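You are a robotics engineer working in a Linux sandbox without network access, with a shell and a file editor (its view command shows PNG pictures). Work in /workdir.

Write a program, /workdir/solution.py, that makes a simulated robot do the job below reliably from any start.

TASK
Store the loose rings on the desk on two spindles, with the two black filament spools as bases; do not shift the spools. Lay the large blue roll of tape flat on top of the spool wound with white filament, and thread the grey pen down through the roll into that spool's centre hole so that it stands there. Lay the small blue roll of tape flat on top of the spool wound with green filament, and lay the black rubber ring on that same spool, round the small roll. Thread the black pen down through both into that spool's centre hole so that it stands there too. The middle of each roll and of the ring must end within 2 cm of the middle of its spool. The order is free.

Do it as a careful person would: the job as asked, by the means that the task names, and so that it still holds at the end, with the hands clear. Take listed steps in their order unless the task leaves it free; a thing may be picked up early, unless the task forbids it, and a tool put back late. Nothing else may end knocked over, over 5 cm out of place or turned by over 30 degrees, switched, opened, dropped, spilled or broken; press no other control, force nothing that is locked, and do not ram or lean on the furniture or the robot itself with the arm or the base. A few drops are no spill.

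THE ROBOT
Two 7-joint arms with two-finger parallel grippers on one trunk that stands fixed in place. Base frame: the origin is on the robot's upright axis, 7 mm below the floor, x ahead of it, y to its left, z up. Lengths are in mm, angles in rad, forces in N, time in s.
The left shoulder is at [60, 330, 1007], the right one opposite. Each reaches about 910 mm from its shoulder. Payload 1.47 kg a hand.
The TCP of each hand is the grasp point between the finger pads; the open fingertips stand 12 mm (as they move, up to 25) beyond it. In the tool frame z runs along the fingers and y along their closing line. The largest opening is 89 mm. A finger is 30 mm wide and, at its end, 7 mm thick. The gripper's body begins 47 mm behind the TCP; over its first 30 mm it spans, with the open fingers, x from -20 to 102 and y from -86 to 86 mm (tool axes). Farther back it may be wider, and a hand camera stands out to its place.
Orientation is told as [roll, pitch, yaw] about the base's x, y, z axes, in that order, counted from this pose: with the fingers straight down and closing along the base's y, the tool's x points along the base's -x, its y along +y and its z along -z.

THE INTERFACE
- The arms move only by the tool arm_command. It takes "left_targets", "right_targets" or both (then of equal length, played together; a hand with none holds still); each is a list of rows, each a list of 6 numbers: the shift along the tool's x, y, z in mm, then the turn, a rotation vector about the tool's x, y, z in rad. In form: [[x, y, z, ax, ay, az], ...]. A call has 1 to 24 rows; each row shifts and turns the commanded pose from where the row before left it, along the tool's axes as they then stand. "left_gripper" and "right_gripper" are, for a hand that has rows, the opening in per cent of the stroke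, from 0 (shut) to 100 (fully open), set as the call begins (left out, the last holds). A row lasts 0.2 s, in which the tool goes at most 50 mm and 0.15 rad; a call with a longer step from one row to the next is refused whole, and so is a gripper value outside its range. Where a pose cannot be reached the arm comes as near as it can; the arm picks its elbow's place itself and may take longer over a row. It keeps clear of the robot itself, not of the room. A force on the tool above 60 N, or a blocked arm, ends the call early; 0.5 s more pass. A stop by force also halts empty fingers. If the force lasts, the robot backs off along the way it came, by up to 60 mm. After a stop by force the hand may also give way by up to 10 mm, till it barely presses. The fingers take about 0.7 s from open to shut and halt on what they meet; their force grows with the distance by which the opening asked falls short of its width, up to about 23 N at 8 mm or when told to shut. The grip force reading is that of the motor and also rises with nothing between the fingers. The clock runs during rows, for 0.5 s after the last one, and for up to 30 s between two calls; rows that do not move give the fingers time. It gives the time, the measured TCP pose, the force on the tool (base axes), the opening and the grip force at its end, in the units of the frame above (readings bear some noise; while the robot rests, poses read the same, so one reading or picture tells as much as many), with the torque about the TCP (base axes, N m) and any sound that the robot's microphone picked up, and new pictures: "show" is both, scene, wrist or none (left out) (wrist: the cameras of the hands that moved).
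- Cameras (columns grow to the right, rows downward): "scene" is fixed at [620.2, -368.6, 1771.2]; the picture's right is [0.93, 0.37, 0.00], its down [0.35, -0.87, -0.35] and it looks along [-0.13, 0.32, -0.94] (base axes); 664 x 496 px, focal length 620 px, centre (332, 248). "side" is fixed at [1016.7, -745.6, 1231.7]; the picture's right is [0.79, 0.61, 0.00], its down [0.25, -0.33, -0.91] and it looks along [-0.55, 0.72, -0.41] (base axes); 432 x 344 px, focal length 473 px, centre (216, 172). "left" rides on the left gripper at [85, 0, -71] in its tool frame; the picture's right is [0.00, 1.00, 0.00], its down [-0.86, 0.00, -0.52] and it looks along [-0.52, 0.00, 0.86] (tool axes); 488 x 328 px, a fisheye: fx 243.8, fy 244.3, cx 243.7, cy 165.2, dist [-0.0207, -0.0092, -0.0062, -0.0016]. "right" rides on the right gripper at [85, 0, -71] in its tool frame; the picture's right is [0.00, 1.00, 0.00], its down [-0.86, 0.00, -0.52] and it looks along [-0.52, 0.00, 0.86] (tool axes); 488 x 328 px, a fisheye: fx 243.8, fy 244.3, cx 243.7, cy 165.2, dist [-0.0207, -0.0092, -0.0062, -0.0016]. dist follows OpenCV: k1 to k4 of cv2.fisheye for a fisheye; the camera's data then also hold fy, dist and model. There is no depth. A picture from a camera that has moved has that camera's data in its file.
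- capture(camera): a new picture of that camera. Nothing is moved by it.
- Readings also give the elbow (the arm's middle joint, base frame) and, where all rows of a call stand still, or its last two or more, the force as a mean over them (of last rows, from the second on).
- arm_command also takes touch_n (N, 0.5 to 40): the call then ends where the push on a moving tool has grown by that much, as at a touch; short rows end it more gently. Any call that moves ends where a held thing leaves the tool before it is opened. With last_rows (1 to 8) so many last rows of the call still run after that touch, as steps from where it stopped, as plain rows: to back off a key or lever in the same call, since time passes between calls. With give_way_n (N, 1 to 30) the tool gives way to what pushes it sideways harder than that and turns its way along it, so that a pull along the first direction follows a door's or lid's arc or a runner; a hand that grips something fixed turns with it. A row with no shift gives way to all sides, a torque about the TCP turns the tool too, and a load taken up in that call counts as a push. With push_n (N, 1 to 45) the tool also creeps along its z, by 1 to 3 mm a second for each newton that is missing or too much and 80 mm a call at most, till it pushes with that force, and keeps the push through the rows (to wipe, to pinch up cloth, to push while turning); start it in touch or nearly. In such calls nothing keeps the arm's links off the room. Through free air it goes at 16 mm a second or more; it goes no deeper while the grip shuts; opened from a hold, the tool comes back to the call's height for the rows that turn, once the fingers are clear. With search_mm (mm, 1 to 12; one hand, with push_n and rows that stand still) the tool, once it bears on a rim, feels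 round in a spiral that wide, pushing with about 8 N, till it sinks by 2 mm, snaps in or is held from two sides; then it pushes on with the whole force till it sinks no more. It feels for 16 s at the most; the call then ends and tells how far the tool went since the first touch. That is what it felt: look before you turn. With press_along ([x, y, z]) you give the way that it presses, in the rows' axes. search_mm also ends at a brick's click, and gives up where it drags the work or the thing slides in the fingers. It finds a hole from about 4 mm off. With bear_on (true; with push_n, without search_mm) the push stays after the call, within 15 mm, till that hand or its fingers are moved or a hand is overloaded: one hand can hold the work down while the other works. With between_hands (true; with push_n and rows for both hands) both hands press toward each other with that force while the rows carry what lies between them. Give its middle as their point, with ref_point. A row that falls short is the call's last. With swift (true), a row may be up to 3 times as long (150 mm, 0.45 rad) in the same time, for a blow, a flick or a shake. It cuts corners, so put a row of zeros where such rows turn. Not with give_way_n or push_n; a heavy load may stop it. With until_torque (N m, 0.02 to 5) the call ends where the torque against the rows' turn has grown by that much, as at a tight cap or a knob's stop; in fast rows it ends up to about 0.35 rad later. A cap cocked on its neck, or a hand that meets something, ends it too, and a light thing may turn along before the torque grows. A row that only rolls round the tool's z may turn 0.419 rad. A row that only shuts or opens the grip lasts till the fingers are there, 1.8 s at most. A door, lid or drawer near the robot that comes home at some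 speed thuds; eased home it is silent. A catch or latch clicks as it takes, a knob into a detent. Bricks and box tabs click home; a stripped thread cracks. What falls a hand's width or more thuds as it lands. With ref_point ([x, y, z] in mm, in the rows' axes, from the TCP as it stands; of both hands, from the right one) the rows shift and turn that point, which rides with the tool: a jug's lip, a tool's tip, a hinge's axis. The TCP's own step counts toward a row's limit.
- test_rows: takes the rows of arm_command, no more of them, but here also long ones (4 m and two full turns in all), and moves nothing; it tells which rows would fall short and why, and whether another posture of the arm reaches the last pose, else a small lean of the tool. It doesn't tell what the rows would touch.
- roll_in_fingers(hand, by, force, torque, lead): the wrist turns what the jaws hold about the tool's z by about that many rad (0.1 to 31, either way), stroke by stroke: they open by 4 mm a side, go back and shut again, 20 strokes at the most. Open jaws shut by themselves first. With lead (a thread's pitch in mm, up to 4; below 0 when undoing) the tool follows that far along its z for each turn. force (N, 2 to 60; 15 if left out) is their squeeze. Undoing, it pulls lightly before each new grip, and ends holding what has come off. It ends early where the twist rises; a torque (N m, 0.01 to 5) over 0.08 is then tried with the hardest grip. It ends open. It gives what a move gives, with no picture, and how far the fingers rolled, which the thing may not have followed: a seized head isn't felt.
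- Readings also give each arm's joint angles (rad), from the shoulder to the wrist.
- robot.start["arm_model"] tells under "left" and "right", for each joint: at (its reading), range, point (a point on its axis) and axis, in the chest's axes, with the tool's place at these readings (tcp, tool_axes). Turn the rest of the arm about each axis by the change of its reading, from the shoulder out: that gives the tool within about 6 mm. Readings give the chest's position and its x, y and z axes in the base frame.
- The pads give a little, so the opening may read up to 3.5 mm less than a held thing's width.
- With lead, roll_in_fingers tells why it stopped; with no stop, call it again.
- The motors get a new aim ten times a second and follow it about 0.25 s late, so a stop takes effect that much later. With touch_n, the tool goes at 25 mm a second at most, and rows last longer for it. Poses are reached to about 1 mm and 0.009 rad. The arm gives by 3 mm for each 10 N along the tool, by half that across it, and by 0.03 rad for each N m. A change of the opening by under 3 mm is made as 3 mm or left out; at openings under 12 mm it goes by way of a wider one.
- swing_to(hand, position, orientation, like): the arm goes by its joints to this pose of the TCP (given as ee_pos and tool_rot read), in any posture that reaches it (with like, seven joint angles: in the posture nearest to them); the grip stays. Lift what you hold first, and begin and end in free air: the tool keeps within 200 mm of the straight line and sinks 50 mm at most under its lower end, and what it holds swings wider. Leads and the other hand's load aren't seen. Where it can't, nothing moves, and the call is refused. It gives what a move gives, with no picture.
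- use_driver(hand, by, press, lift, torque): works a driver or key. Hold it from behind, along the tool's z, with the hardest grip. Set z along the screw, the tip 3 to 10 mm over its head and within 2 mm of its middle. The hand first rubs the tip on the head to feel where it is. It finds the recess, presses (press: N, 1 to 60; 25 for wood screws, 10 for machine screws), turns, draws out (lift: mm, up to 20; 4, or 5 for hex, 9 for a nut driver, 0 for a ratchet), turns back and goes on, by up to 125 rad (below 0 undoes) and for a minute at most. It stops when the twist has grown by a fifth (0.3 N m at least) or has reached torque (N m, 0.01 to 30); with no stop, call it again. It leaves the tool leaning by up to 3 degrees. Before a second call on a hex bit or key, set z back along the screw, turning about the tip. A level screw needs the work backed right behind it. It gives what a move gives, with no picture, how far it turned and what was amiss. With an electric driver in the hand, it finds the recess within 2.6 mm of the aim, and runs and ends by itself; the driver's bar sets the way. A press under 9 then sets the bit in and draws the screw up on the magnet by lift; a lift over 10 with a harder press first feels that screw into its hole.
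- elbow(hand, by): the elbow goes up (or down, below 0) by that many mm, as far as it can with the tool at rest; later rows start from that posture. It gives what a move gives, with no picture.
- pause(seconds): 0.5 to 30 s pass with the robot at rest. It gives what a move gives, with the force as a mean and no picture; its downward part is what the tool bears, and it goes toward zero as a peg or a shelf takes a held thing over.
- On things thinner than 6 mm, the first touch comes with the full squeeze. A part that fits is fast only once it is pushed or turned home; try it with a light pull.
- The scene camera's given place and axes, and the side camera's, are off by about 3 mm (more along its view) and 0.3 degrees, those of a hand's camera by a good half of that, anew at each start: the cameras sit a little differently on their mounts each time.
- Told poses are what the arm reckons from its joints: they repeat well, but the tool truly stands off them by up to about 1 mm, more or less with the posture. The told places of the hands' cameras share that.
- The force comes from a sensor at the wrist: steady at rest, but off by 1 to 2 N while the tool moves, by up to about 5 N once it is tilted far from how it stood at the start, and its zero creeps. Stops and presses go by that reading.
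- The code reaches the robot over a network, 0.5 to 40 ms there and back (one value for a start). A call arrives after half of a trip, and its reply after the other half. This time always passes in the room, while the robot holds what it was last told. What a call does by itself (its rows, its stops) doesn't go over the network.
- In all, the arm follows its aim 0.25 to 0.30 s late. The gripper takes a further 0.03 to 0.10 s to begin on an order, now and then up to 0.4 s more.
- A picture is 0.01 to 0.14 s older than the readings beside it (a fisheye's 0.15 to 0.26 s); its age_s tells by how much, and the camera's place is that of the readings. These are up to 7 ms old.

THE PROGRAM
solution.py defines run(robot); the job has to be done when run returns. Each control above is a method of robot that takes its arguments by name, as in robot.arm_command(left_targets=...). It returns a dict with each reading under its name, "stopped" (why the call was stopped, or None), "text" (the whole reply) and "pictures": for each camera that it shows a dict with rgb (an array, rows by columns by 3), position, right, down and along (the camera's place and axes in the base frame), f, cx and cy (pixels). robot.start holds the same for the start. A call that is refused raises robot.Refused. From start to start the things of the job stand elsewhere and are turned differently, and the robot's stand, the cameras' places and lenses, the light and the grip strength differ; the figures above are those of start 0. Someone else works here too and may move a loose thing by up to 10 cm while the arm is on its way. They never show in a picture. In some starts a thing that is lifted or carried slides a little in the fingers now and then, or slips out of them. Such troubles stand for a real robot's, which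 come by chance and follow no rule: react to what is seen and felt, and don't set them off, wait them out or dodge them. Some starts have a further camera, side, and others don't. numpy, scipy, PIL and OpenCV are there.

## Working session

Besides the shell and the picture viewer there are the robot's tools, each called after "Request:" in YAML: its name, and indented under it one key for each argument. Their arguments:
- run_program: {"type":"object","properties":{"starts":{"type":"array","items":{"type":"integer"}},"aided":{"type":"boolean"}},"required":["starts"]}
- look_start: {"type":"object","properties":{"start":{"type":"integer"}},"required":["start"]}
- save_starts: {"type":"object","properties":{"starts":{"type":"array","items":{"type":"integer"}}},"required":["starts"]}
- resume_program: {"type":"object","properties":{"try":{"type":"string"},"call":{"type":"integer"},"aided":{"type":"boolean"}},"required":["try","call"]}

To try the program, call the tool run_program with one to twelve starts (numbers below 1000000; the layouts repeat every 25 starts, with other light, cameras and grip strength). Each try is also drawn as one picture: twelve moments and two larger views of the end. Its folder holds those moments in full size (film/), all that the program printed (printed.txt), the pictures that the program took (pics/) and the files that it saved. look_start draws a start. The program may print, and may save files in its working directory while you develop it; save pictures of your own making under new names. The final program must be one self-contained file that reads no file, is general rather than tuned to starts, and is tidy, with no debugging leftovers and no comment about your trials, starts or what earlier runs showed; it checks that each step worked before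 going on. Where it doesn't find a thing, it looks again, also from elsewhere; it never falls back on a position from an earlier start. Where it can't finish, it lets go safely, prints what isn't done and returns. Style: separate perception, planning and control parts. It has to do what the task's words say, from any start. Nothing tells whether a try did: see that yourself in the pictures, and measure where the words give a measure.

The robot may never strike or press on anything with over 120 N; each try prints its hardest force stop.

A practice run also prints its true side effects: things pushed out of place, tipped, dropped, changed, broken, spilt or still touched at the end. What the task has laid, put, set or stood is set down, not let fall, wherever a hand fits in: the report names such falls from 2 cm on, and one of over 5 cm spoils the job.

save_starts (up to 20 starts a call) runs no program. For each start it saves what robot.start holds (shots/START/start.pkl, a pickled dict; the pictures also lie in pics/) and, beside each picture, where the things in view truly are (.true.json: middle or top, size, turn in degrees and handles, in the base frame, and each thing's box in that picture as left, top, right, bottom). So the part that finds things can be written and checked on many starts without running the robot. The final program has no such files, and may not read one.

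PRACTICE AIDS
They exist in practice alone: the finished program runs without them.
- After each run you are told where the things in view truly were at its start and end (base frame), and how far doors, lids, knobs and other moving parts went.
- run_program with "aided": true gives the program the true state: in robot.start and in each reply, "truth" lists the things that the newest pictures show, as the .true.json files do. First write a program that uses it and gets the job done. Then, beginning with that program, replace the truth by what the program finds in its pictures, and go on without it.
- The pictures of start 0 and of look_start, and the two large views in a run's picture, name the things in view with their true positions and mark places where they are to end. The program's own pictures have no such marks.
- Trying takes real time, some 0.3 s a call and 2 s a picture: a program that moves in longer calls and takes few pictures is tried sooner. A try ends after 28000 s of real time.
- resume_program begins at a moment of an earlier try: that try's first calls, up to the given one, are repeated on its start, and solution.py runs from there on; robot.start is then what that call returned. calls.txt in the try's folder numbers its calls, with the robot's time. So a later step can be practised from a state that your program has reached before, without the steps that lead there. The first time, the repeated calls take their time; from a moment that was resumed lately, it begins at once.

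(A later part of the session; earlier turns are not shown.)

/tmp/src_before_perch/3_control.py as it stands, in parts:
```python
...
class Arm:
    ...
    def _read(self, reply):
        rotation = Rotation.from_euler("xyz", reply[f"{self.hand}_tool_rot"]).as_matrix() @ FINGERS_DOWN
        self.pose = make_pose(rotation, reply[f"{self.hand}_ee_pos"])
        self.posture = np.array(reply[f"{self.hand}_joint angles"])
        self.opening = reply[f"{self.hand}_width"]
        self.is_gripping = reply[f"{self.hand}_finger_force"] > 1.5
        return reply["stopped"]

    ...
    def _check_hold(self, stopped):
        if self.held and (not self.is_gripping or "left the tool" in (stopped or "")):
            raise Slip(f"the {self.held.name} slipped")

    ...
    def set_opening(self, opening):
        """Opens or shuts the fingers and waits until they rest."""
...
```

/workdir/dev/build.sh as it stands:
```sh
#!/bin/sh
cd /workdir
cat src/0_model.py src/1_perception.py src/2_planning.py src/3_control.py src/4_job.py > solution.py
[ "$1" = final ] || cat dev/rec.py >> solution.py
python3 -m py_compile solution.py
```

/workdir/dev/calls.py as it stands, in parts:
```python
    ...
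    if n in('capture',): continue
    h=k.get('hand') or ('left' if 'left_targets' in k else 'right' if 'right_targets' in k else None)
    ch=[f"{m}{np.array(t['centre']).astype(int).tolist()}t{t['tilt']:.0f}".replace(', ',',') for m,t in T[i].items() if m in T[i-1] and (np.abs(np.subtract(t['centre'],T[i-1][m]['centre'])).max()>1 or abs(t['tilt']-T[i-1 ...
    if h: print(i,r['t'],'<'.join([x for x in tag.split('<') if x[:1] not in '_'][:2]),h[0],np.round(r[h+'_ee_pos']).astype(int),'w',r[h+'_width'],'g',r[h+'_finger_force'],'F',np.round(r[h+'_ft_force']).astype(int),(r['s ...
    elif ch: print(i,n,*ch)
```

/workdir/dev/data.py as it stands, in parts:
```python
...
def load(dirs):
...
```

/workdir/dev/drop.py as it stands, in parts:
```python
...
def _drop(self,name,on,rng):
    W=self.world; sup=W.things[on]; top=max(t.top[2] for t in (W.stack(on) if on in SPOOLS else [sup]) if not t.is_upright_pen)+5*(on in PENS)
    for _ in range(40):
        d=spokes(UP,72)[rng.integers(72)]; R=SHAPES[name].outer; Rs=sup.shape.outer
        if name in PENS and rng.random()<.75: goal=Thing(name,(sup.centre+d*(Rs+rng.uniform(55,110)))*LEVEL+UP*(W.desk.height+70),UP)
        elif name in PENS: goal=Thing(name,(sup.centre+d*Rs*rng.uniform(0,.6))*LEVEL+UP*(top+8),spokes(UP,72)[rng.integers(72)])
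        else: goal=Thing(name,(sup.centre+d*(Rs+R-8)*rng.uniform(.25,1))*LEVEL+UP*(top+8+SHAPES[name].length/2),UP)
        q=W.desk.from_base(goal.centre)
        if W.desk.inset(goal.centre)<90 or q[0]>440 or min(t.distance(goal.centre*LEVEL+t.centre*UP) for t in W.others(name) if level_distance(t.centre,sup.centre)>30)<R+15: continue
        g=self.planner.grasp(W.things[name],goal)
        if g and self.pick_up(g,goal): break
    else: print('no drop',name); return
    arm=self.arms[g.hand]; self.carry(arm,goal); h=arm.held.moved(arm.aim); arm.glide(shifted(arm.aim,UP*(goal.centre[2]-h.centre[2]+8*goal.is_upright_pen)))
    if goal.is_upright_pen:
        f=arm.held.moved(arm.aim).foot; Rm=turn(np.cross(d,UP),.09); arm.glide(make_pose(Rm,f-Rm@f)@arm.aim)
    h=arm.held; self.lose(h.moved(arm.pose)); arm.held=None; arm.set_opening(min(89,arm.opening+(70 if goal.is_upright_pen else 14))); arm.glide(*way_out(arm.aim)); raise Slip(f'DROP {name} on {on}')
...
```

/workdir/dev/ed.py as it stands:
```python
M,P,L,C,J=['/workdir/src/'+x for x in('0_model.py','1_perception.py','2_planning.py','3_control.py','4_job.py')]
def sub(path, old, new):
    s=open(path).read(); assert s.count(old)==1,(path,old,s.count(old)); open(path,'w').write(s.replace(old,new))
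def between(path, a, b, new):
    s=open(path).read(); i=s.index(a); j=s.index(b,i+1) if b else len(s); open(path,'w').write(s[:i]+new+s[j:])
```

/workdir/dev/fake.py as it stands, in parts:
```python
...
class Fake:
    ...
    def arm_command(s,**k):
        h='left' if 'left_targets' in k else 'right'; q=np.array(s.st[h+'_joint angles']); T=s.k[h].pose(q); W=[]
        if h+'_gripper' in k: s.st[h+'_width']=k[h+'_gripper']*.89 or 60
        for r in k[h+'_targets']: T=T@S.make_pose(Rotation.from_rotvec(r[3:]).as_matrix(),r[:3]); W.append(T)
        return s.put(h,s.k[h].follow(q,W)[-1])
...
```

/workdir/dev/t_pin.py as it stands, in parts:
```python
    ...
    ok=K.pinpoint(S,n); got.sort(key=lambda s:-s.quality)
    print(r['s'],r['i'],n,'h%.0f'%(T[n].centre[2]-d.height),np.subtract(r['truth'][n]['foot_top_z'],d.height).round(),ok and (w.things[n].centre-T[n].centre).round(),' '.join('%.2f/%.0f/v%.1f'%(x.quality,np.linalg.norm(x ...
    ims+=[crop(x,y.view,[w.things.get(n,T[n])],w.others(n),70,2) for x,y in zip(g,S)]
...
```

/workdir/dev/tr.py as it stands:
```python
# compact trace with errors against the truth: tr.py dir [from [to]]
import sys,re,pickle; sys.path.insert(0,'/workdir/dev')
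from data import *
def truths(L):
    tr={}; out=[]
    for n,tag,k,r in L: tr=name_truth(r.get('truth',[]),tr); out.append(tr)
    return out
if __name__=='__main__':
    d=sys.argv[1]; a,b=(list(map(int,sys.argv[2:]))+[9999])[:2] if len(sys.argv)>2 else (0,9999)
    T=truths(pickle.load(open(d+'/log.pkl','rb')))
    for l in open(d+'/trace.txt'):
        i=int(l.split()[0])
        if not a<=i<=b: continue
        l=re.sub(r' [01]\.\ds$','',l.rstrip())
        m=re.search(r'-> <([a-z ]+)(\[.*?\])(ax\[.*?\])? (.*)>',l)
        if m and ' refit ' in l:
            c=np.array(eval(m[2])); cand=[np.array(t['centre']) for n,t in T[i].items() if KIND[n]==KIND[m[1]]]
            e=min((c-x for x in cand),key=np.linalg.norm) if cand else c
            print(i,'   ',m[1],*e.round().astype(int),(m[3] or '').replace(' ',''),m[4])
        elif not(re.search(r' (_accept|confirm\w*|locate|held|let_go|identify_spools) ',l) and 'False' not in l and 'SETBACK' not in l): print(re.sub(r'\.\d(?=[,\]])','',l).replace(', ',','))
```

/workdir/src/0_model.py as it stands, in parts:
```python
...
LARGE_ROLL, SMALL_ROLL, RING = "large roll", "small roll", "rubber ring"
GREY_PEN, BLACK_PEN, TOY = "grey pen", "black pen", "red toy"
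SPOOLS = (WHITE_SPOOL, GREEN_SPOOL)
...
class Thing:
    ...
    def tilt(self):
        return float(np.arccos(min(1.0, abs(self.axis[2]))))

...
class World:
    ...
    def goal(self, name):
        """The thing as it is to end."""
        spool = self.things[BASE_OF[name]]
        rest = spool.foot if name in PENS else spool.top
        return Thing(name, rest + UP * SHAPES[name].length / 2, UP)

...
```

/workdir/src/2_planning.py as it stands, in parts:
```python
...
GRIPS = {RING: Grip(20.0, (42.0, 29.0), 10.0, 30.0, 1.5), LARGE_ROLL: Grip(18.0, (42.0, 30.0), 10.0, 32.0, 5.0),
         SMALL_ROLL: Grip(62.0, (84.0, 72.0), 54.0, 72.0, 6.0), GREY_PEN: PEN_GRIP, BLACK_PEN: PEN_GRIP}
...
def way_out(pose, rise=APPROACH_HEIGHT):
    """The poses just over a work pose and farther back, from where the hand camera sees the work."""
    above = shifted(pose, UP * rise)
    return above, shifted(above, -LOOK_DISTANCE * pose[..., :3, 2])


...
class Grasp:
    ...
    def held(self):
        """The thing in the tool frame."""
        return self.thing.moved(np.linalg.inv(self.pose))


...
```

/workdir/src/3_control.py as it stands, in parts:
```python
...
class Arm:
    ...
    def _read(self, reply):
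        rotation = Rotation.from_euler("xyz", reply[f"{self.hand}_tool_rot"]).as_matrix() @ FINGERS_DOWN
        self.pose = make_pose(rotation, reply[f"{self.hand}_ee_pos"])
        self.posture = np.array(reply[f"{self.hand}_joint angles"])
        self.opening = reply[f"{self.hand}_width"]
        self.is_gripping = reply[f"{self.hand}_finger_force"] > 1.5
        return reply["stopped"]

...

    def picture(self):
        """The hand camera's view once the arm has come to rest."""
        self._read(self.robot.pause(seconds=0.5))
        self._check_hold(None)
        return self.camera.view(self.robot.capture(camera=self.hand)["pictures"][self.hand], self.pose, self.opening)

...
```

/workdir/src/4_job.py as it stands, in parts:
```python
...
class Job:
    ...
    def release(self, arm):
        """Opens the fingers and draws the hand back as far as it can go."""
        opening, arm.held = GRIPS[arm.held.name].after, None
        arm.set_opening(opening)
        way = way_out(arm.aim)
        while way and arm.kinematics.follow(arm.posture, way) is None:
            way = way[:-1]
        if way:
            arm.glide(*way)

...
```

View /tmp/a.png

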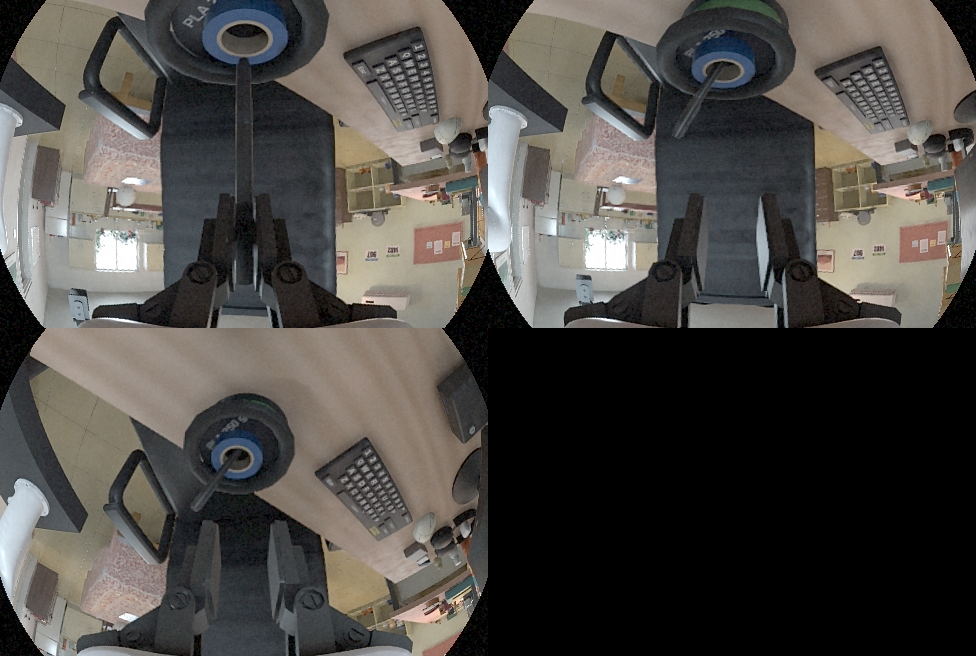

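```bash
cd /workdir && cat > dev/wob.py <<'E'
import sys; sys.path.insert(0,'/workdir/dev')
from tr import *
from scipy.spatial.transform import Rotation as Ro
for d in sys.argv[1:]:
    if not os.path.exists(d+'/log.pkl'): continue
    L=pickle.load(open(d+'/log.pkl','rb')); T=truths(L)
    for i,(n,tag,k,r) in enumerate(L):
        if 'set_opening<release<put_down' in tag and 'release' not in L[i-1][1]:
            h='left' if 'left_targets' in k else 'right'; r0=L[i-1][3]
            if r0[h+'_width']>12: continue
            p=min(('grey pen','black pen'),key=lambda n:np.linalg.norm(np.subtract(T[i][n]['centre'],r[h+'_ee_pos'])))
            if np.diff(T[i][p]['foot_top_z'])[0]<100: continue
            M=Ro.from_euler('xyz',r[h+'_tool_rot']).as_matrix(); y=M[:,1]; x=np.cross(y,[0,0,1]); c=np.array(T[i-1][p]['centre'])
            t=T[i-1][p]
            print(d[5:],p[0],'dF',np.subtract(r0[h+'_ft_force'],r[h+'_ft_force']).round(1),'dp',np.subtract(r[h+'_ee_pos'],r0[h+'_ee_pos']).round(1),'t',t['tilt'],*['%d,%d'%tuple((np.array([x,y])@(T[j][p]['centre']-c)).round()) for j in range(i,i+5)])
E
python3 dev/wob.py runs/018_* runs/021_* runs/024_*
```

```text
018_start1 b dF [0.1 0.1 0.3] dp [0. 0. 0.] t 91 -1,0 0,0 0,0 0,0 0,0
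018_start1 g dF [0.1 0.  0.2] dp [0. 0. 0.] t 90 0,1 0,0 -1,1 -1,1 -1,1
018_start3 b dF [-0.1 -0.2  0.7] dp [0.1 0.  0. ] t 90 1,0 -1,0 -1,0 -1,0 -1,0
018_start3 g dF [0.  0.  0.5] dp [-0.1  0.   0. ] t 90 0,1 0,1 0,1 0,1 0,1
018_start4 b dF [ 0.2 -0.2  0.7] dp [0. 0. 0.] t 90 0,3 1,3 -1,2 -1,2 -1,1
018_start4 g dF [ 0.  -0.1  0.4] dp [0. 0. 0.] t 90 0,0 0,0 0,0 0,0 0,0
018_start6 b dF [0.  0.1 0.9] dp [0. 0. 0.] t 90 1,0 0,1 0,1 0,1 0,1
018_start6 g dF [0.2 0.2 0.5] dp [-0.1  0.   0. ] t 90 -2,-1 1,-1 0,0 0,0 -1,0
018_start7 b dF [ 0.3 -0.1  0.4] dp [ 0.   0.  -0.1] t 90 -1,0 0,0 0,0 0,0 0,0
018_start7 g dF [-0.4  0.1  0.4] dp [0. 0. 0.] t 90 0,0 0,0 0,0 0,0 0,0
018_start8 b dF [0.  0.1 0.6] dp [0. 0. 0.] t 90 2,1 0,-1 1,0 1,0 0,-1
018_start8 g dF [ 0.2 -0.2  0.3] dp [0. 0. 0.] t 90 0,1 -1,0 -1,0 -1,0 -1,0
021_start10 b dF [-0.1  0.2  0.6] dp [ 0.   0.  -0.1] t 90 0,0 0,0 0,0 0,0 0,0
021_start10 g dF [0.1 0.  0.2] dp [-0.1  0.   0. ] t 90 1,1 1,-1 1,-1 1,-1 1,-1
021_start12 b dF [ 0.1 -0.4  0.8] dp [ 0.   0.  -0.1] t 90 0,0 0,0 0,0 0,0 0,0
021_start12 g dF [-0.3 -0.4  0.4] dp [-0.8  0.5  0.2] t 88 28,-3 26,-2 26,-2 26,-2 26,-2
021_start14 b dF [ 0.  -0.2  0.6] dp [0. 0. 0.] t 89 2,1 0,0 2,-1 2,-1 1,0
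021_start14 g dF [-0.1  0.2  0.7] dp [0.  0.1 0. ] t 90 0,0 0,0 0,0 0,0 0,0
021_start8 b dF [ 0.4 -0.1  0.8] dp [0. 0. 0.] t 89 0,0 -1,0 -1,0 -1,0 0,0
021_start8 g dF [ 0.3 -0.1  0.2] dp [ 0.   0.  -0.1] t 90 0,2 0,2 0,0 0,1 1,-1
021_start9 b dF [ 0.2 -0.2  0.6] dp [ 0.   0.  -0.1] t 90 1,1 0,0 0,0 0,0 0,0
021_start9 g dF [0.  0.2 0.5] dp [0. 0. 0.] t 90 0,0 -1,0 -1,0 -1,0 -1,0
024_start50 b dF [-0.3  0.   0.6] dp [0. 0. 0.] t 90 0,0 0,0 0,0 0,0 0,0
024_start51 g dF [0.  0.1 0.2] dp [0. 0. 0.] t 90 -1,-1 0,0 0,0 0,0 0,0
024_start52 b dF [-0.1 -0.2  0.9] dp [0. 0. 0.] t 91 0,0 0,0 0,0 0,0 0,0
024_start53 b dF [ 0.2 -0.1  0.6] dp [-0.1  0.  -0.1] t 90 -3,4 10,-21 10,-21 10,-21 10,-21
024_start53 g dF [0.  0.1 0.6] dp [0. 0. 0.] t 89 0,2 0,1 2,0 2,0 1,0
024_start54 b dF [0.1 0.  0.5] dp [ 0.   0.  -0.1] t 91 3,1 2,1 1,0 2,1 1,0
024_start54 g dF [-0.1  0.1  0.3] dp [ 0.1 -0.1 -1. ] t 100 -26,-1 -26,-1 -26,-1 -26,-1 -26,-1
024_start55 b dF [ 0.3 -0.4  0.6] dp [0. 0. 0.] t 90 0,0 0,0 0,0 0,0 0,0
024_start55 g dF [ 0.2 -0.2  0.6] dp [0. 0. 0.] t 90 0,0 0,0 0,0 0,0 0,0
```

```bash
cd /workdir && sed -n 229,232p runs/024_start53/calls.txt | cut -c1-160; cat > solution.py <<'E'
import numpy as np
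from scipy.spatial.transform import Rotation as R
FD=np.diag([-1.,1,-1])
def run(robot):
    h='left'; st={'r':robot.start}; rng=np.random.default_rng(1)
    M=R.from_euler('xyz',robot.start[h+'_tool_rot']).as_matrix()@FD; p0=np.array(robot.start[h+'_ee_pos'])
    def cmd(rows,**k):
        st['r']=robot.arm_command(left_targets=[list(map(float,x)) for x in rows],**k); return st['r']
    def pen(): return np.array(min((t for t in st['r']['truth'] if t['name']=='pen'),key=lambda t:np.linalg.norm(t['centre']-p0))['centre'])
    Z=[0]*6; up=lambda d:[*(M.T@[0,0,d]),0,0,0]
    def op(w,n=2): cmd([Z]*n,left_gripper=100*w/89)
    res={}
    for trial in range(40):
        s=trial%4
        cmd([up(4)]); tilt=rng.normal(0,.008,2); ax=np.array([np.cross(M[:,1],[0,0,1]),M[:,1]]); rv=M.T@(tilt@ax)
        cmd([[0,0,0,*rv]]); cmd([up(-1)]*10,touch_n=2.5 if s<3 else 1.2); c=pen()
        if s==2: cmd([up(.6)])
        if s>0: op(13.5,5)
        op(26); d=[]
        for _ in range(5): d.append(np.linalg.norm((pen()-c)[:2])); cmd([Z]*int(rng.integers(1,3)))
        res.setdefault(s,[]).append(round(max(d),1))
        if max(d)>10: print('toppled',s); break
        op(8,4); cmd([up(3)]); cmd([[0,0,0,*-rv]])
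        e=p0-st['r'][h+'_ee_pos']; cmd([[*(M.T@(e*[1,1,0])),0,0,0]])
        cmd([up(-1)]*10,touch_n=2.5); op(13.5,5); op(8,4)
    for s,v in res.items(): print(s,*v)
E
```

```text
229 316.1 s arm_command
230 317.3 s arm_command
231 319.9 s arm_command
232 320.9 s pause
```

Request:
resume_program:
  try: "runs/024_start53"
  call: 229
  aided: true

```text
start 53: the program ran to its end; ended at 1104 s after 680 calls; force stops 0; side effects: pen is still touched; picture: runs/025_start53/film.png
truly, at the start (base frame, mm): masking tape middle [614.0, 327.0, 750.0], turned 141.0 degrees; filament spool middle [586.0, 24.0, 757.0], turned -41.0 degrees; pen middle [375.0, -11.0, 742.0], turned -122.0 degrees; insulating tape middle [499.0, 177.0, 747.0], turned 15.0 degrees; filament spool middle [588.0, -201.0, 757.0], turned 45.0 degrees; ball stand middle [806.0, 18.0, 747.0], turned -41.0 degrees; pen middle [368.0, 56.0, 742.0], turned 42.0 degrees; keyboard esc key middle [724.0, -279.0, 752.0], slid to -0.0 (shut 0.0, open 3.0); rubber stress toy middle [743.0, 152.0, 763.0], turned -41.0 degrees; keyboard letter z key middle [748.0, -273.0, 752.0], slid to -0.0 (shut 0.0, open 3.0); keyboard letter a key middle [755.0, -253.0, 752.0], slid to -0.0 (shut 0.0, open 3.0); keyboard letter q key middle [765.0, -235.0, 752.0], slid to -0.0 (shut 0.0, open 3.0); keyboard one key middle [773.0, -216.0, 752.0], slid to -0.0 (shut 0.0, open 3.0); keyboard letter x key middle [762.0, -286.0, 752.0], slid to -0.0 (shut 0.0, open 3.0); keyboard letter s key middle [769.0, -267.0, 752.0], slid to -0.0 (shut 0.0, open 3.0)
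truly, at the end (base frame, mm): masking tape middle [586.0, 25.0, 790.0], turned 115.0 degrees; filament spool middle [586.0, 24.0, 757.0], turned -41.0 degrees; pen middle [375.0, -11.0, 742.0], turned -122.0 degrees; insulating tape middle [586.0, -200.0, 787.0], turned -20.0 degrees; filament spool middle [588.0, -201.0, 757.0], turned 45.0 degrees; ball stand middle [579.0, -199.0, 787.0], turned -71.0 degrees; pen middle [585.0, -199.0, 807.0], turned 10.0 degrees; keyboard esc key middle [724.0, -279.0, 752.0], slid to -0.0 (shut 0.0, open 3.0); keyboard letter a key middle [755.0, -253.0, 752.0], slid to -0.0 (shut 0.0, open 3.0); keyboard letter z key middle [748.0, -273.0, 752.0], slid to -0.0 (shut 0.0, open 3.0); keyboard letter q key middle [765.0, -235.0, 752.0], slid to -0.0 (shut 0.0, open 3.0); keyboard one key middle [773.0, -216.0, 752.0], slid to -0.0 (shut 0.0, open 3.0); keyboard letter s key middle [769.0, -267.0, 752.0], slid to -0.0 (shut 0.0, open 3.0); keyboard letter w key middle [779.0, -249.0, 752.0], slid to -0.0 (shut 0.0, open 3.0); keyboard letter x key middle [762.0, -286.0, 752.0], slid to -0.0 (shut 0.0, open 3.0); keyboard two key middle [787.0, -229.0, 752.0], slid to -0.0 (shut 0.0, open 3.0)
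truly, parts that move: keyboard esc key slides from 0 (shut) to 3 (open) mm: -0 at the start, -0 to -0 on the way, -0 at the end; keyboard letter z key slides from 0 (shut) to 3 (open) mm: -0 at the start, -0 to -0 on the way, -0 at the end; keyboard letter a key slides from 0 (shut) to 3 (open) mm: -0 at the start, -0 to -0 on the way, -0 at the end; keyboard letter q key slides from 0 (shut) to 3 (open) mm: -0 at the start, -0 to -0 on the way, -0 at the end; keyboard one key slides from 0 (shut) to 3 (open) mm: -0 at the start, -0 to -0 on the way, -0 at the end; keyboard letter x key slides from 0 (shut) to 3 (open) mm: -0 at the start, -0 to -0 on the way, -0 at the end; keyboard letter s key slides from 0 (shut) to 3 (open) mm: -0 at the start, -0 to -0 on the way, -0 at the end; keyboard two key slides from 0 (shut) to 3 (open) mm: -0 at the start, -0 to -0 on the way, -0 at the end
0 1.4 1.0 0.0 1.4 2.0 0.0 1.4 1.0 0.0 1.4
1 1.0 1.4 0.0 1.0 0.0 1.0 0.0 0.0 1.0 0.0
2 0.0 0.0 1.0 0.0 1.0 0.0 1.0 1.0 1.0 1.0
3 0.0 1.4 0.0 1.0 1.0 1.0 1.4 1.0 2.0 0.0
```

```bash
cd /workdir && cat > solution.py <<'E'
import numpy as np
from scipy.spatial.transform import Rotation as R
FD=np.diag([-1.,1,-1])
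def run(robot):
    h=min(('left','right'),key=lambda h:robot.start[h+'_width']); st={'r':robot.start}
    M=R.from_euler('xyz',robot.start[h+'_tool_rot']).as_matrix()@FD; p0=np.array(robot.start[h+'_ee_pos'])
    def cmd(rows,**k):
        st['r']=robot.arm_command(**{h+'_targets':[list(map(float,x)) for x in rows]},**k); return st['r']
    def pen(): return np.array(min((t for t in st['r']['truth'] if t['name']=='pen'),key=lambda t:np.linalg.norm(t['centre']-p0))['centre'])
    Z=[0]*6; cmd([Z]); c=pen()
    for w in (13.5,26):
        cmd([Z]*2,**{h+'_gripper':w/.89}); o=[]
        for i in range(5): o.append('%d,%d'%tuple((pen()-c)[:2])); cmd([Z]*(1+i%2))
        print(st['r'][h+'_width'],*o)
E
python3 - <<'E'
import pickle
for d in ('018_start4','024_start54'):
    L=pickle.load(open(f'/workdir/runs/{d}/log.pkl','rb'))
    print(d,[i-1 for i,x in enumerate(L) if 'set_opening<release<put_down' in x[1] and min(L[i-1][3]['left_width'],L[i-1][3]['right_width'])<12])
E
```

```text
018_start4 [181, 270]
024_start54 [156, 418]
```

Request:
resume_program:
  try: "runs/024_start53"
  call: 229
  aided: true

```text
start 53: the program ran to its end; ended at 328 s after 13 calls; force stops 0; side effects: none; picture: runs/026_start53/film.png
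truly, at the start (base frame, mm): masking tape middle [614.0, 327.0, 750.0], turned 141.0 degrees; filament spool middle [586.0, 24.0, 757.0], turned -41.0 degrees; pen middle [375.0, -11.0, 742.0], turned -122.0 degrees; insulating tape middle [499.0, 177.0, 747.0], turned 15.0 degrees; filament spool middle [588.0, -201.0, 757.0], turned 45.0 degrees; ball stand middle [806.0, 18.0, 747.0], turned -41.0 degrees; pen middle [368.0, 56.0, 742.0], turned 42.0 degrees; keyboard esc key middle [724.0, -279.0, 752.0], slid to -0.0 (shut 0.0, open 3.0); rubber stress toy middle [743.0, 152.0, 763.0], turned -41.0 degrees; keyboard letter z key middle [748.0, -273.0, 752.0], slid to -0.0 (shut 0.0, open 3.0); keyboard letter a key middle [755.0, -253.0, 752.0], slid to -0.0 (shut 0.0, open 3.0); keyboard letter q key middle [765.0, -235.0, 752.0], slid to -0.0 (shut 0.0, open 3.0); keyboard one key middle [773.0, -216.0, 752.0], slid to -0.0 (shut 0.0, open 3.0); keyboard letter x key middle [762.0, -286.0, 752.0], slid to -0.0 (shut 0.0, open 3.0); keyboard letter s key middle [769.0, -267.0, 752.0], slid to -0.0 (shut 0.0, open 3.0)
truly, at the end (base frame, mm): masking tape middle [586.0, 25.0, 790.0], turned 115.0 degrees; filament spool middle [586.0, 24.0, 757.0], turned -41.0 degrees; pen middle [375.0, -11.0, 742.0], turned -122.0 degrees; insulating tape middle [586.0, -200.0, 787.0], turned -20.0 degrees; filament spool middle [588.0, -201.0, 757.0], turned 45.0 degrees; ball stand middle [579.0, -199.0, 787.0], turned -71.0 degrees; pen middle [586.0, -200.0, 807.0], turned 30.0 degrees; keyboard esc key middle [724.0, -279.0, 752.0], slid to -0.0 (shut 0.0, open 3.0); keyboard letter a key middle [755.0, -253.0, 752.0], slid to -0.0 (shut 0.0, open 3.0);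 keyboard letter z key middle [748.0, -273.0, 752.0], slid to -0.0 (shut 0.0, open 3.0); keyboard letter q key middle [765.0, -235.0, 752.0], slid to -0.0 (shut 0.0, open 3.0); keyboard one key middle [773.0, -216.0, 752.0], slid to -0.0 (shut 0.0, open 3.0); keyboard letter s key middle [769.0, -267.0, 752.0], slid to -0.0 (shut 0.0, open 3.0); keyboard letter w key middle [779.0, -249.0, 752.0], slid to -0.0 (shut 0.0, open 3.0); keyboard letter x key middle [762.0, -286.0, 752.0], slid to -0.0 (shut 0.0, open 3.0); keyboard two key middle [787.0, -229.0, 752.0], slid to -0.0 (shut 0.0, open 3.0)
truly, parts that move: keyboard esc key slides from 0 (shut) to 3 (open) mm: -0 at the start, -0 to -0 on the way, -0 at the end; keyboard letter z key slides from 0 (shut) to 3 (open) mm: -0 at the start, -0 to -0 on the way, -0 at the end; keyboard letter a key slides from 0 (shut) to 3 (open) mm: -0 at the start, -0 to -0 on the way, -0 at the end; keyboard letter q key slides from 0 (shut) to 3 (open) mm: -0 at the start, -0 to -0 on the way, -0 at the end; keyboard one key slides from 0 (shut) to 3 (open) mm: -0 at the start, -0 to -0 on the way, -0 at the end; keyboard letter x key slides from 0 (shut) to 3 (open) mm: -0 at the start, -0 to -0 on the way, -0 at the end; keyboard letter s key slides from 0 (shut) to 3 (open) mm: -0 at the start, -0 to -0 on the way, -0 at the end; keyboard letter w key slides from 0 (shut) to 3 (open) mm: -0 at the start, -0 to -0 on the way, -0 at the end
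13.1 0,0 -1,0 0,0 0,0 0,0
26.4 0,0 0,0 0,0 0,0 0,0
```

```bash
cd /workdir && cat > /tmp/e8.py <<'E'
exec(open('/workdir/dev/ed.py').read())
between(J,'''        """Opens the fingers and draws''',"        way = way_out(arm.aim)",'''        """Opens the fingers, at first only a little so that the thing can settle, and draws the hand back."""
        grip, arm.held = GRIPS[arm.held.name], None
        arm.set_opening(grip.width + 4.3)
        arm.rest(1.5)
        arm.set_opening(grip.after)
''')
sub(C,'''    def picture(self):
        """The hand camera's view once the arm has come to rest."""
        self._read(self.robot.pause(seconds=0.5))
        self._check_hold(None)
''','''    def rest(self, seconds):
        self._check_hold(self._read(self.robot.pause(seconds=seconds)))

    def picture(self):
        """The hand camera's view once the arm has come to rest."""
        self.rest(0.5)
''')
sub('/workdir/dev/drop.py',"8*goal.is_upright_pen","8*goal.is_upright_pen+1")
E
python3 /tmp/e8.py; dev/build.sh; cat dev/drop.py >> solution.py
```

```text
(no output)
```

Request:
run_program:
  starts: [50,51,52,54,56,57]
  aided: true

```text
start 50: the program ran to its end; ended at 712 s after 479 calls; force stops 0; side effects: none; picture: runs/027_start50/film.png
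truly, at the start (base frame, mm): masking tape middle [593.0, 108.0, 759.0], turned -46.0 degrees; filament spool middle [566.0, -79.0, 767.0], turned 43.0 degrees; pen middle [386.0, -115.0, 751.0], turned -10.0 degrees; insulating tape middle [475.0, 51.0, 756.0], turned 142.0 degrees; filament spool middle [660.0, -221.0, 767.0], turned 41.0 degrees; ball stand middle [812.0, -123.0, 757.0], turned -49.0 degrees; pen middle [513.0, -321.0, 751.0], turned 169.0 degrees
truly, at the end (base frame, mm): masking tape middle [566.0, -78.0, 799.0], turned -55.0 degrees; filament spool middle [567.0, -79.0, 767.0], turned 43.0 degrees; pen middle [566.0, -77.0, 817.0], turned 161.0 degrees; insulating tape middle [660.0, -222.0, 796.0], turned 102.0 degrees; filament spool middle [659.0, -221.0, 767.0], turned 41.0 degrees; ball stand middle [657.0, -213.0, 797.0], turned -68.0 degrees; pen middle [660.0, -222.0, 817.0], turned 14.0 degrees; flannel shirt middle [409.0, 576.0, 1446.0], turned -49.0 degrees
truly, parts that move: keyboard one key slides from 0 (shut) to 3 (open) mm: -0 at the start, -0 to -0 on the way, -0 at the end; keyboard letter q key slides from 0 (shut) to 3 (open) mm: -0 at the start, -0 to -0 on the way, -0 at the end; keyboard esc key slides from 0 (shut) to 3 (open) mm: -0 at the start, -0 to -0 on the way, -0 at the end; keyboard letter a key slides from 0 (shut) to 3 (open) mm: -0 at the start, -0 to -0 on the way, -0 at the end; keyboard two key slides from 0 (shut) to 3 (open) mm: -0 at the start, -0 to -0 on the way, -0 at the end; keyboard letter z key slides from 0 (shut) to 3 (open) mm: -0 at the start, -0 to -0 on the way, -0 at the end; keyboard letter w key slides from 0 (shut) to 3 (open) mm: -0 at the start, -0 to -0 on the way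, -0 at the end; keyboard letter s key slides from 0 (shut) to 3 (open) mm: -0 at the start, -0 to -0 on the way, -0 at the end
Setback: DROP small roll on green spool.
Setback: DROP rubber ring on green spool.
Setback: the rubber ring did not go down to its place.
Setback: DROP large roll on white spool.
Setback: the white spool is no longer where it was.
Setback: DROP black pen on green spool.
Setback: the grey pen slipped.

start 51: the program ran to its end; ended at 479 s after 347 calls; force stops 0; side effects: none; picture: runs/027_start51/film.png
truly, at the start (base frame, mm): masking tape middle [299.0, 668.0, 756.0], turned 85.0 degrees; filament spool middle [489.0, 411.0, 764.0], turned -168.0 degrees; pen middle [352.0, 308.0, 748.0], turned 118.0 degrees; insulating tape middle [306.0, 540.0, 753.0], turned -99.0 degrees; filament spool middle [649.0, 394.0, 764.0], turned 1.0 degrees; ball stand middle [646.0, 604.0, 754.0], turned 1.0 degrees; pen middle [566.0, 291.0, 748.0], turned -171.0 degrees
truly, at the end (base frame, mm): masking tape middle [490.0, 413.0, 796.0], turned 12.0 degrees; filament spool middle [489.0, 411.0, 764.0], turned -168.0 degrees; pen middle [489.0, 413.0, 814.0], turned -65.0 degrees; insulating tape middle [646.0, 395.0, 793.0], turned -102.0 degrees; filament spool middle [648.0, 393.0, 764.0], turned 1.0 degrees; ball stand middle [648.0, 402.0, 794.0], turned -75.0 degrees; pen middle [650.0, 394.0, 814.0], turned 150.0 degrees; flannel shirt middle [-147.0, 752.0, 1443.0], turned 0.0 degrees
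truly, parts that move: keyboard one key slides from 0 (shut) to 3 (open) mm: -0 at the start, -0 to -0 on the way, -0 at the end; keyboard letter q key slides from 0 (shut) to 3 (open) mm: -0 at the start, -0 to -0 on the way, -0 at the end; keyboard letter a key slides from 0 (shut) to 3 (open) mm: -0 at the start, -0 to -0 on the way, -0 at the end; keyboard two key slides from 0 (shut) to 3 (open) mm: -0 at the start, -0 to -0 on the way, -0 at the end; keyboard esc key slides from 0 (shut) to 3 (open) mm: -0 at the start, -0 to -0 on the way, -0 at the end; keyboard letter w key slides from 0 (shut) to 3 (open) mm: -0 at the start, -0 to -0 on the way, -0 at the end; keyboard letter z key slides from 0 (shut) to 3 (open) mm: -0 at the start, -0 to -0 on the way, -0 at the end; keyboard letter s key slides from 0 (shut) to 3 (open) mm: -0 at the start, -0 to -0 on the way, -0 at the end
Setback: DROP small roll on rubber ring.
Setback: DROP rubber ring on green spool.
Setback: DROP large roll on white spool.
Setback: DROP grey pen on white spool.

start 52: the program ran to its end; ended at 566 s after 395 calls; force stops 0; side effects: none; picture: runs/027_start52/film.png
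truly, at the start (base frame, mm): masking tape middle [653.0, 148.0, 758.0], turned -94.0 degrees; filament spool middle [621.0, -76.0, 765.0], turned 48.0 degrees; pen middle [443.0, -73.0, 750.0], turned 54.0 degrees; insulating tape middle [574.0, 43.0, 755.0], turned -134.0 degrees; filament spool middle [668.0, -276.0, 765.0], turned 104.0 degrees; ball stand middle [832.0, -142.0, 755.0], turned -152.0 degrees; pen middle [536.0, -409.0, 750.0], turned -87.0 degrees; flannel shirt middle [437.0, 551.0, 1445.0], turned -52.0 degrees; checked shirt middle [265.0, 784.0, 1424.0], turned -52.0 degrees; keyboard esc key middle [666.0, -445.0, 760.0], slid to -0.0 (shut 0.0, open 3.0); keyboard letter z key middle [690.0, -443.0, 760.0], slid to -0.0 (shut 0.0, open 3.0); keyboard letter a key middle [701.0, -425.0, 760.0], slid to -0.0 (shut 0.0, open 3.0); keyboard letter q key middle [714.0, -409.0, 760.0], slid to -0.0 (shut 0.0, open 3.0); keyboard letter x key middle [701.0, -459.0, 760.0], slid to -0.0 (shut 0.0, open 3.0); keyboard one key middle [725.0, -392.0, 760.0], slid to -0.0 (shut 0.0, open 3.0); keyboard letter s key middle [713.0, -441.0, 760.0], slid to -0.0 (shut 0.0, open 3.0)
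truly, at the end (base frame, mm): masking tape middle [618.0, -73.0, 798.0], turned -105.0 degrees; filament spool middle [621.0, -76.0, 765.0], turned 48.0 degrees; pen middle [621.0, -75.0, 815.0], turned -41.0 degrees; insulating tape middle [667.0, -274.0, 795.0], turned -164.0 degrees; filament spool middle [668.0, -276.0, 765.0], turned 104.0 degrees; ball stand middle [660.0, -279.0, 795.0], turned 167.0 degrees; pen middle [669.0, -259.0, 811.0], turned -88.0 degrees; flannel shirt middle [437.0, 551.0, 1445.0], turned -52.0 degrees
truly, parts that move: keyboard esc key slides from 0 (shut) to 3 (open) mm: -0 at the start, -0 to -0 on the way, -0 at the end; keyboard letter z key slides from 0 (shut) to 3 (open) mm: -0 at the start, -0 to -0 on the way, -0 at the end; keyboard letter a key slides from 0 (shut) to 3 (open) mm: -0 at the start, -0 to -0 on the way, -0 at the end; keyboard letter q key slides from 0 (shut) to 3 (open) mm: -0 at the start, -0 to -0 on the way, -0 at the end; keyboard letter x key slides from 0 (shut) to 3 (open) mm: -0 at the start, -0 to -0 on the way, -0 at the end; keyboard one key slides from 0 (shut) to 3 (open) mm: -0 at the start, -0 to -0 on the way, -0 at the end; keyboard letter s key slides from 0 (shut) to 3 (open) mm: -0 at the start, -0 to -0 on the way, -0 at the end; keyboard two key slides from 0 (shut) to 3 (open) mm: -0 at the start, -0 to -0 on the way, -0 at the end
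Setback: DROP large roll on white spool.
Setback: the white spool is no longer where it was.
Setback: the white spool is no longer where it was.
Setback: DROP black pen on green spool.
Setback: DROP grey pen on white spool.

start 54: the program ran to its end; ended at 392 s after 247 calls; force stops 0; side effects: none; picture: runs/027_start54/film.png
truly, at the start (base frame, mm): masking tape middle [626.0, 230.0, 750.0], turned -39.0 degrees; filament spool middle [595.0, -17.0, 758.0], turned -128.0 degrees; pen middle [466.0, 13.0, 742.0], turned 72.0 degrees; insulating tape middle [564.0, 125.0, 747.0], turned 47.0 degrees; filament spool middle [674.0, -135.0, 758.0], turned 140.0 degrees; ball stand middle [822.0, 38.0, 748.0], turned -43.0 degrees; pen middle [583.0, -192.0, 742.0], turned -27.0 degrees; flannel shirt middle [296.0, 634.0, 1437.0], turned -39.0 degrees; keyboard esc key middle [743.0, -284.0, 753.0], slid to -0.0 (shut 0.0, open 3.0)
truly, at the end (base frame, mm): masking tape middle [597.0, -17.0, 790.0], turned -97.0 degrees; filament spool middle [595.0, -17.0, 758.0], turned -128.0 degrees; pen middle [593.0, -16.0, 808.0], turned 160.0 degrees; insulating tape middle [674.0, -135.0, 787.0], turned 23.0 degrees; filament spool middle [674.0, -135.0, 758.0], turned 140.0 degrees; ball stand middle [668.0, -136.0, 788.0], turned -75.0 degrees; pen middle [674.0, -134.0, 808.0], turned 90.0 degrees; flannel shirt middle [296.0, 634.0, 1437.0], turned -39.0 degrees
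truly, parts that move: keyboard esc key slides from 0 (shut) to 3 (open) mm: -0 at the start, -0 to -0 on the way, -0 at the end; keyboard one key slides from 0 (shut) to 3 (open) mm: -0 at the start, -0 to -0 on the way, -0 at the end; keyboard letter q key slides from 0 (shut) to 3 (open) mm: -0 at the start, -0 to -0 on the way, -0 at the end; keyboard letter a key slides from 0 (shut) to 3 (open) mm: -0 at the start, -0 to -0 on the way, -0 at the end; keyboard two key slides from 0 (shut) to 3 (open) mm: -0 at the start, -0 to -0 on the way, -0 at the end; keyboard letter z key slides from 0 (shut) to 3 (open) mm: -0 at the start, -0 to -0 on the way, -0 at the end; keyboard letter w key slides from 0 (shut) to 3 (open) mm: -0 at the start, -0 to -0 on the way, -0 at the end; keyboard letter s key slides from 0 (shut) to 3 (open) mm: -0 at the start, -0 to -0 on the way, -0 at the end
Setback: DROP large roll on white spool.
no drop black pen
Setback: DROP grey pen on white spool.

start 56: the program ran to its end; ended at 972 s after 563 calls; force stops 0; side effects: insulating tape tipped; picture: runs/027_start56/film.png
truly, at the start (base frame, mm): masking tape middle [664.0, 289.0, 746.0], turned -168.0 degrees; filament spool middle [616.0, 72.0, 753.0], turned 54.0 degrees; pen middle [327.0, 4.0, 738.0], turned -70.0 degrees; insulating tape middle [498.0, 147.0, 743.0], turned 21.0 degrees; filament spool middle [668.0, -126.0, 753.0], turned -102.0 degrees; ball stand middle [816.0, 61.0, 743.0], turned -39.0 degrees; pen middle [471.0, -22.0, 738.0], turned 32.0 degrees; flannel shirt middle [305.0, 685.0, 1433.0], turned -40.0 degrees; keyboard esc key middle [742.0, -238.0, 748.0], slid to -0.0 (shut 0.0, open 3.0); keyboard letter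 z key middle [765.0, -231.0, 748.0], slid to -0.0 (shut 0.0, open 3.0); keyboard letter a key middle [773.0, -212.0, 748.0], slid to -0.0 (shut 0.0, open 3.0); keyboard letter q key middle [781.0, -193.0, 748.0], slid to -0.0 (shut 0.0, open 3.0)
truly, at the end (base frame, mm): masking tape middle [616.0, 70.0, 786.0], turned 171.0 degrees; filament spool middle [616.0, 72.0, 753.0], turned 54.0 degrees; pen middle [666.0, -123.0, 803.0], turned -16.0 degrees; insulating tape middle [666.0, -125.0, 783.0], turned 151.0 degrees; filament spool middle [668.0, -126.0, 753.0], turned -102.0 degrees; ball stand middle [661.0, -131.0, 783.0], turned -9.0 degrees; pen middle [616.0, 77.0, 803.0], turned 73.0 degrees; flannel shirt middle [305.0, 685.0, 1433.0], turned -40.0 degrees
truly, parts that move: keyboard esc key slides from 0 (shut) to 3 (open) mm: -0 at the start, -0 to -0 on the way, -0 at the end; keyboard letter z key slides from 0 (shut) to 3 (open) mm: -0 at the start, -0 to -0 on the way, -0 at the end; keyboard letter a key slides from 0 (shut) to 3 (open) mm: -0 at the start, -0 to -0 on the way, -0 at the end; keyboard letter q key slides from 0 (shut) to 3 (open) mm: -0 at the start, -0 to -0 on the way, -0 at the end; keyboard one key slides from 0 (shut) to 3 (open) mm: -0 at the start, -0 to -0 on the way, -0 at the end; keyboard two key slides from 0 (shut) to 3 (open) mm: -0 at the start, -0 to -0 on the way, -0 at the end; keyboard letter w key slides from 0 (shut) to 3 (open) mm: -0 at the start, -0 to -0 on the way, -0 at the end; keyboard letter s key slides from 0 (shut) to 3 (open) mm: -0 at the start, -0 to -0 on the way, -0 at the end
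Setback: DROP small roll on green spool.
Setback: DROP black pen on green spool.
Setback: the black pen slipped.
Setback: the black pen is no longer where it was.
Setback: the black pen is no longer where it was.
Setback: the black pen is no longer where it was.
Setback: the grey pen slipped.
Setback: there is no way to take the grey pen.
Setback: the grey pen is no longer where it was.

start 57: the program ran to its end; ended at 448 s after 309 calls; force stops 0; side effects: none; picture: runs/027_start57/film.png
truly, at the start (base frame, mm): masking tape middle [691.0, 175.0, 756.0], turned -46.0 degrees; filament spool middle [567.0, -61.0, 764.0], turned 55.0 degrees; pen middle [436.0, 30.0, 748.0], turned -133.0 degrees; insulating tape middle [527.0, 158.0, 753.0], turned 155.0 degrees; filament spool middle [620.0, -245.0, 764.0], turned -76.0 degrees; ball stand middle [806.0, -70.0, 754.0], turned -49.0 degrees; pen middle [423.0, -212.0, 748.0], turned 128.0 degrees; flannel shirt middle [408.0, 631.0, 1443.0], turned -49.0 degrees; keyboard esc key middle [683.0, -352.0, 759.0], slid to -0.0 (shut 0.0, open 3.0); keyboard letter z key middle [707.0, -350.0, 759.0], slid to -0.0 (shut 0.0, open 3.0); keyboard letter a key middle [718.0, -331.0, 759.0], slid to -0.0 (shut 0.0, open 3.0); keyboard letter q key middle [730.0, -315.0, 759.0], slid to -0.0 (shut 0.0, open 3.0); keyboard letter x key middle [719.0, -365.0, 759.0], slid to -0.0 (shut 0.0, open 3.0); keyboard one key middle [740.0, -297.0, 759.0], slid to -0.0 (shut 0.0, open 3.0); keyboard letter s key middle [730.0, -347.0, 759.0], slid to -0.0 (shut 0.0, open 3.0); keyboard letter w key middle [742.0, -330.0, 759.0], slid to -0.0 (shut 0.0, open 3.0)
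truly, at the end (base frame, mm): masking tape middle [568.0, -64.0, 796.0], turned -3.0 degrees; filament spool middle [567.0, -61.0, 764.0], turned 55.0 degrees; pen middle [568.0, -64.0, 814.0], turned -130.0 degrees; insulating tape middle [616.0, -250.0, 793.0], turned 115.0 degrees; filament spool middle [615.0, -250.0, 764.0], turned -75.0 degrees; ball stand middle [623.0, -247.0, 794.0], turned -127.0 degrees; pen middle [614.0, -251.0, 814.0], turned 60.0 degrees; flannel shirt middle [408.0, 631.0, 1443.0], turned -49.0 degrees
truly, parts that move: keyboard esc key slides from 0 (shut) to 3 (open) mm: -0 at the start, -0 to -0 on the way, -0 at the end; keyboard letter z key slides from 0 (shut) to 3 (open) mm: -0 at the start, -0 to -0 on the way, -0 at the end; keyboard letter a key slides from 0 (shut) to 3 (open) mm: -0 at the start, -0 to -0 on the way, -0 at the end; keyboard letter q key slides from 0 (shut) to 3 (open) mm: -0 at the start, -0 to -0 on the way, -0 at the end; keyboard letter x key slides from 0 (shut) to 3 (open) mm: -0 at the start, -0 to -0 on the way, -0 at the end; keyboard one key slides from 0 (shut) to 3 (open) mm: -0 at the start, -0 to -0 on the way, -0 at the end; keyboard letter s key slides from 0 (shut) to 3 (open) mm: -0 at the start, -0 to -0 on the way, -0 at the end; keyboard letter w key slides from 0 (shut) to 3 (open) mm: -0 at the start, -0 to -0 on the way, -0 at the end
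Setback: DROP small roll on green spool.
Setback: DROP large roll on grey pen.
Setback: DROP grey pen on white spool.
```

```bash
cd /workdir && python3 dev/res.py runs/027_* | cut -d'|' -f1,2; python3 dev/wob.py runs/027_*
```

```text
027_start50 480 1 8 1 1 2 sp 1 1 | repick 2 relower 3 around 21 unconf [('432', 'grey')] 
027_start51 348 3 9 2 2 2 sp 0 1 | repick 0 relower 0 around 12 unconf [] 
027_start52 396 2 9 4 17 1 sp 0 0 | repick 3 relower 0 around 15 unconf [('227', 'black'), ('391', 'black')] 
027_start54 248 0 6 2 1 2 sp 0 0 | repick 0 relower 0 around 6 unconf [] 
027_start56 564 2 9 2 210 201 sp 0 0 | repick 1 relower 0 around 60 unconf [('279', 'black'), ('295', 'black'), ('298', 'black'), ('301', 'black')] 
027_start57 310 1 9 3 1 3 sp 0 7 | repick 0 relower 0 around 15 unconf [] 
027_start50 b dF [0.1 0.2 0.6] dp [0. 0. 0.] t 87 -1,1 -3,0 -3,0 -3,0 -3,0
027_start50 g dF [0.1 0.4 0.6] dp [0. 0. 0.] t 90 0,0 -2,-1 0,1 -1,0 0,0
027_start51 b dF [-0.1  0.1  0.5] dp [0. 0. 0.] t 90 0,0 0,0 1,2 0,-1 0,1
027_start51 g dF [0.  0.  0.5] dp [0. 0. 0.] t 89 -3,1 -1,1 -1,1 -2,0 -2,0
027_start52 b dF [0.  0.  0.4] dp [ 0.   0.1 -0.1] t 87 6,0 15,-2 15,-2 15,-2 15,-2
027_start52 g dF [0.1 0.  0.6] dp [0. 0. 0.] t 89 -3,1 -2,0 -1,0 -1,0 -2,0
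027_start54 b dF [ 0.6 -0.2  0.7] dp [ 0.  -0.1 -0.1] t 90 0,0 0,0 1,-1 0,0 0,0
027_start54 g dF [0.3 0.5 0.6] dp [-0.1  0.  -0.1] t 88 -4,0 -1,0 0,0 -3,0 -2,-1
027_start56 g dF [0.2 0.1 0.2] dp [0. 0. 0.] t 91 2,0 2,0 2,0 2,0 2,0
027_start56 b dF [0.1 0.2 0.4] dp [ 0.   0.  -0.1] t 90 1,0 1,0 1,0 1,0 1,0
027_start57 b dF [ 0.  -0.1  0.7] dp [ 0.   0.  -0.1] t 90 0,-1 0,-1 0,-1 0,-1 0,-1
027_start57 g dF [ 0.  -0.2  0.6] dp [-0.1  0.   0. ] t 90 1,-1 1,-1 1,-1 1,-1 1,-1
```

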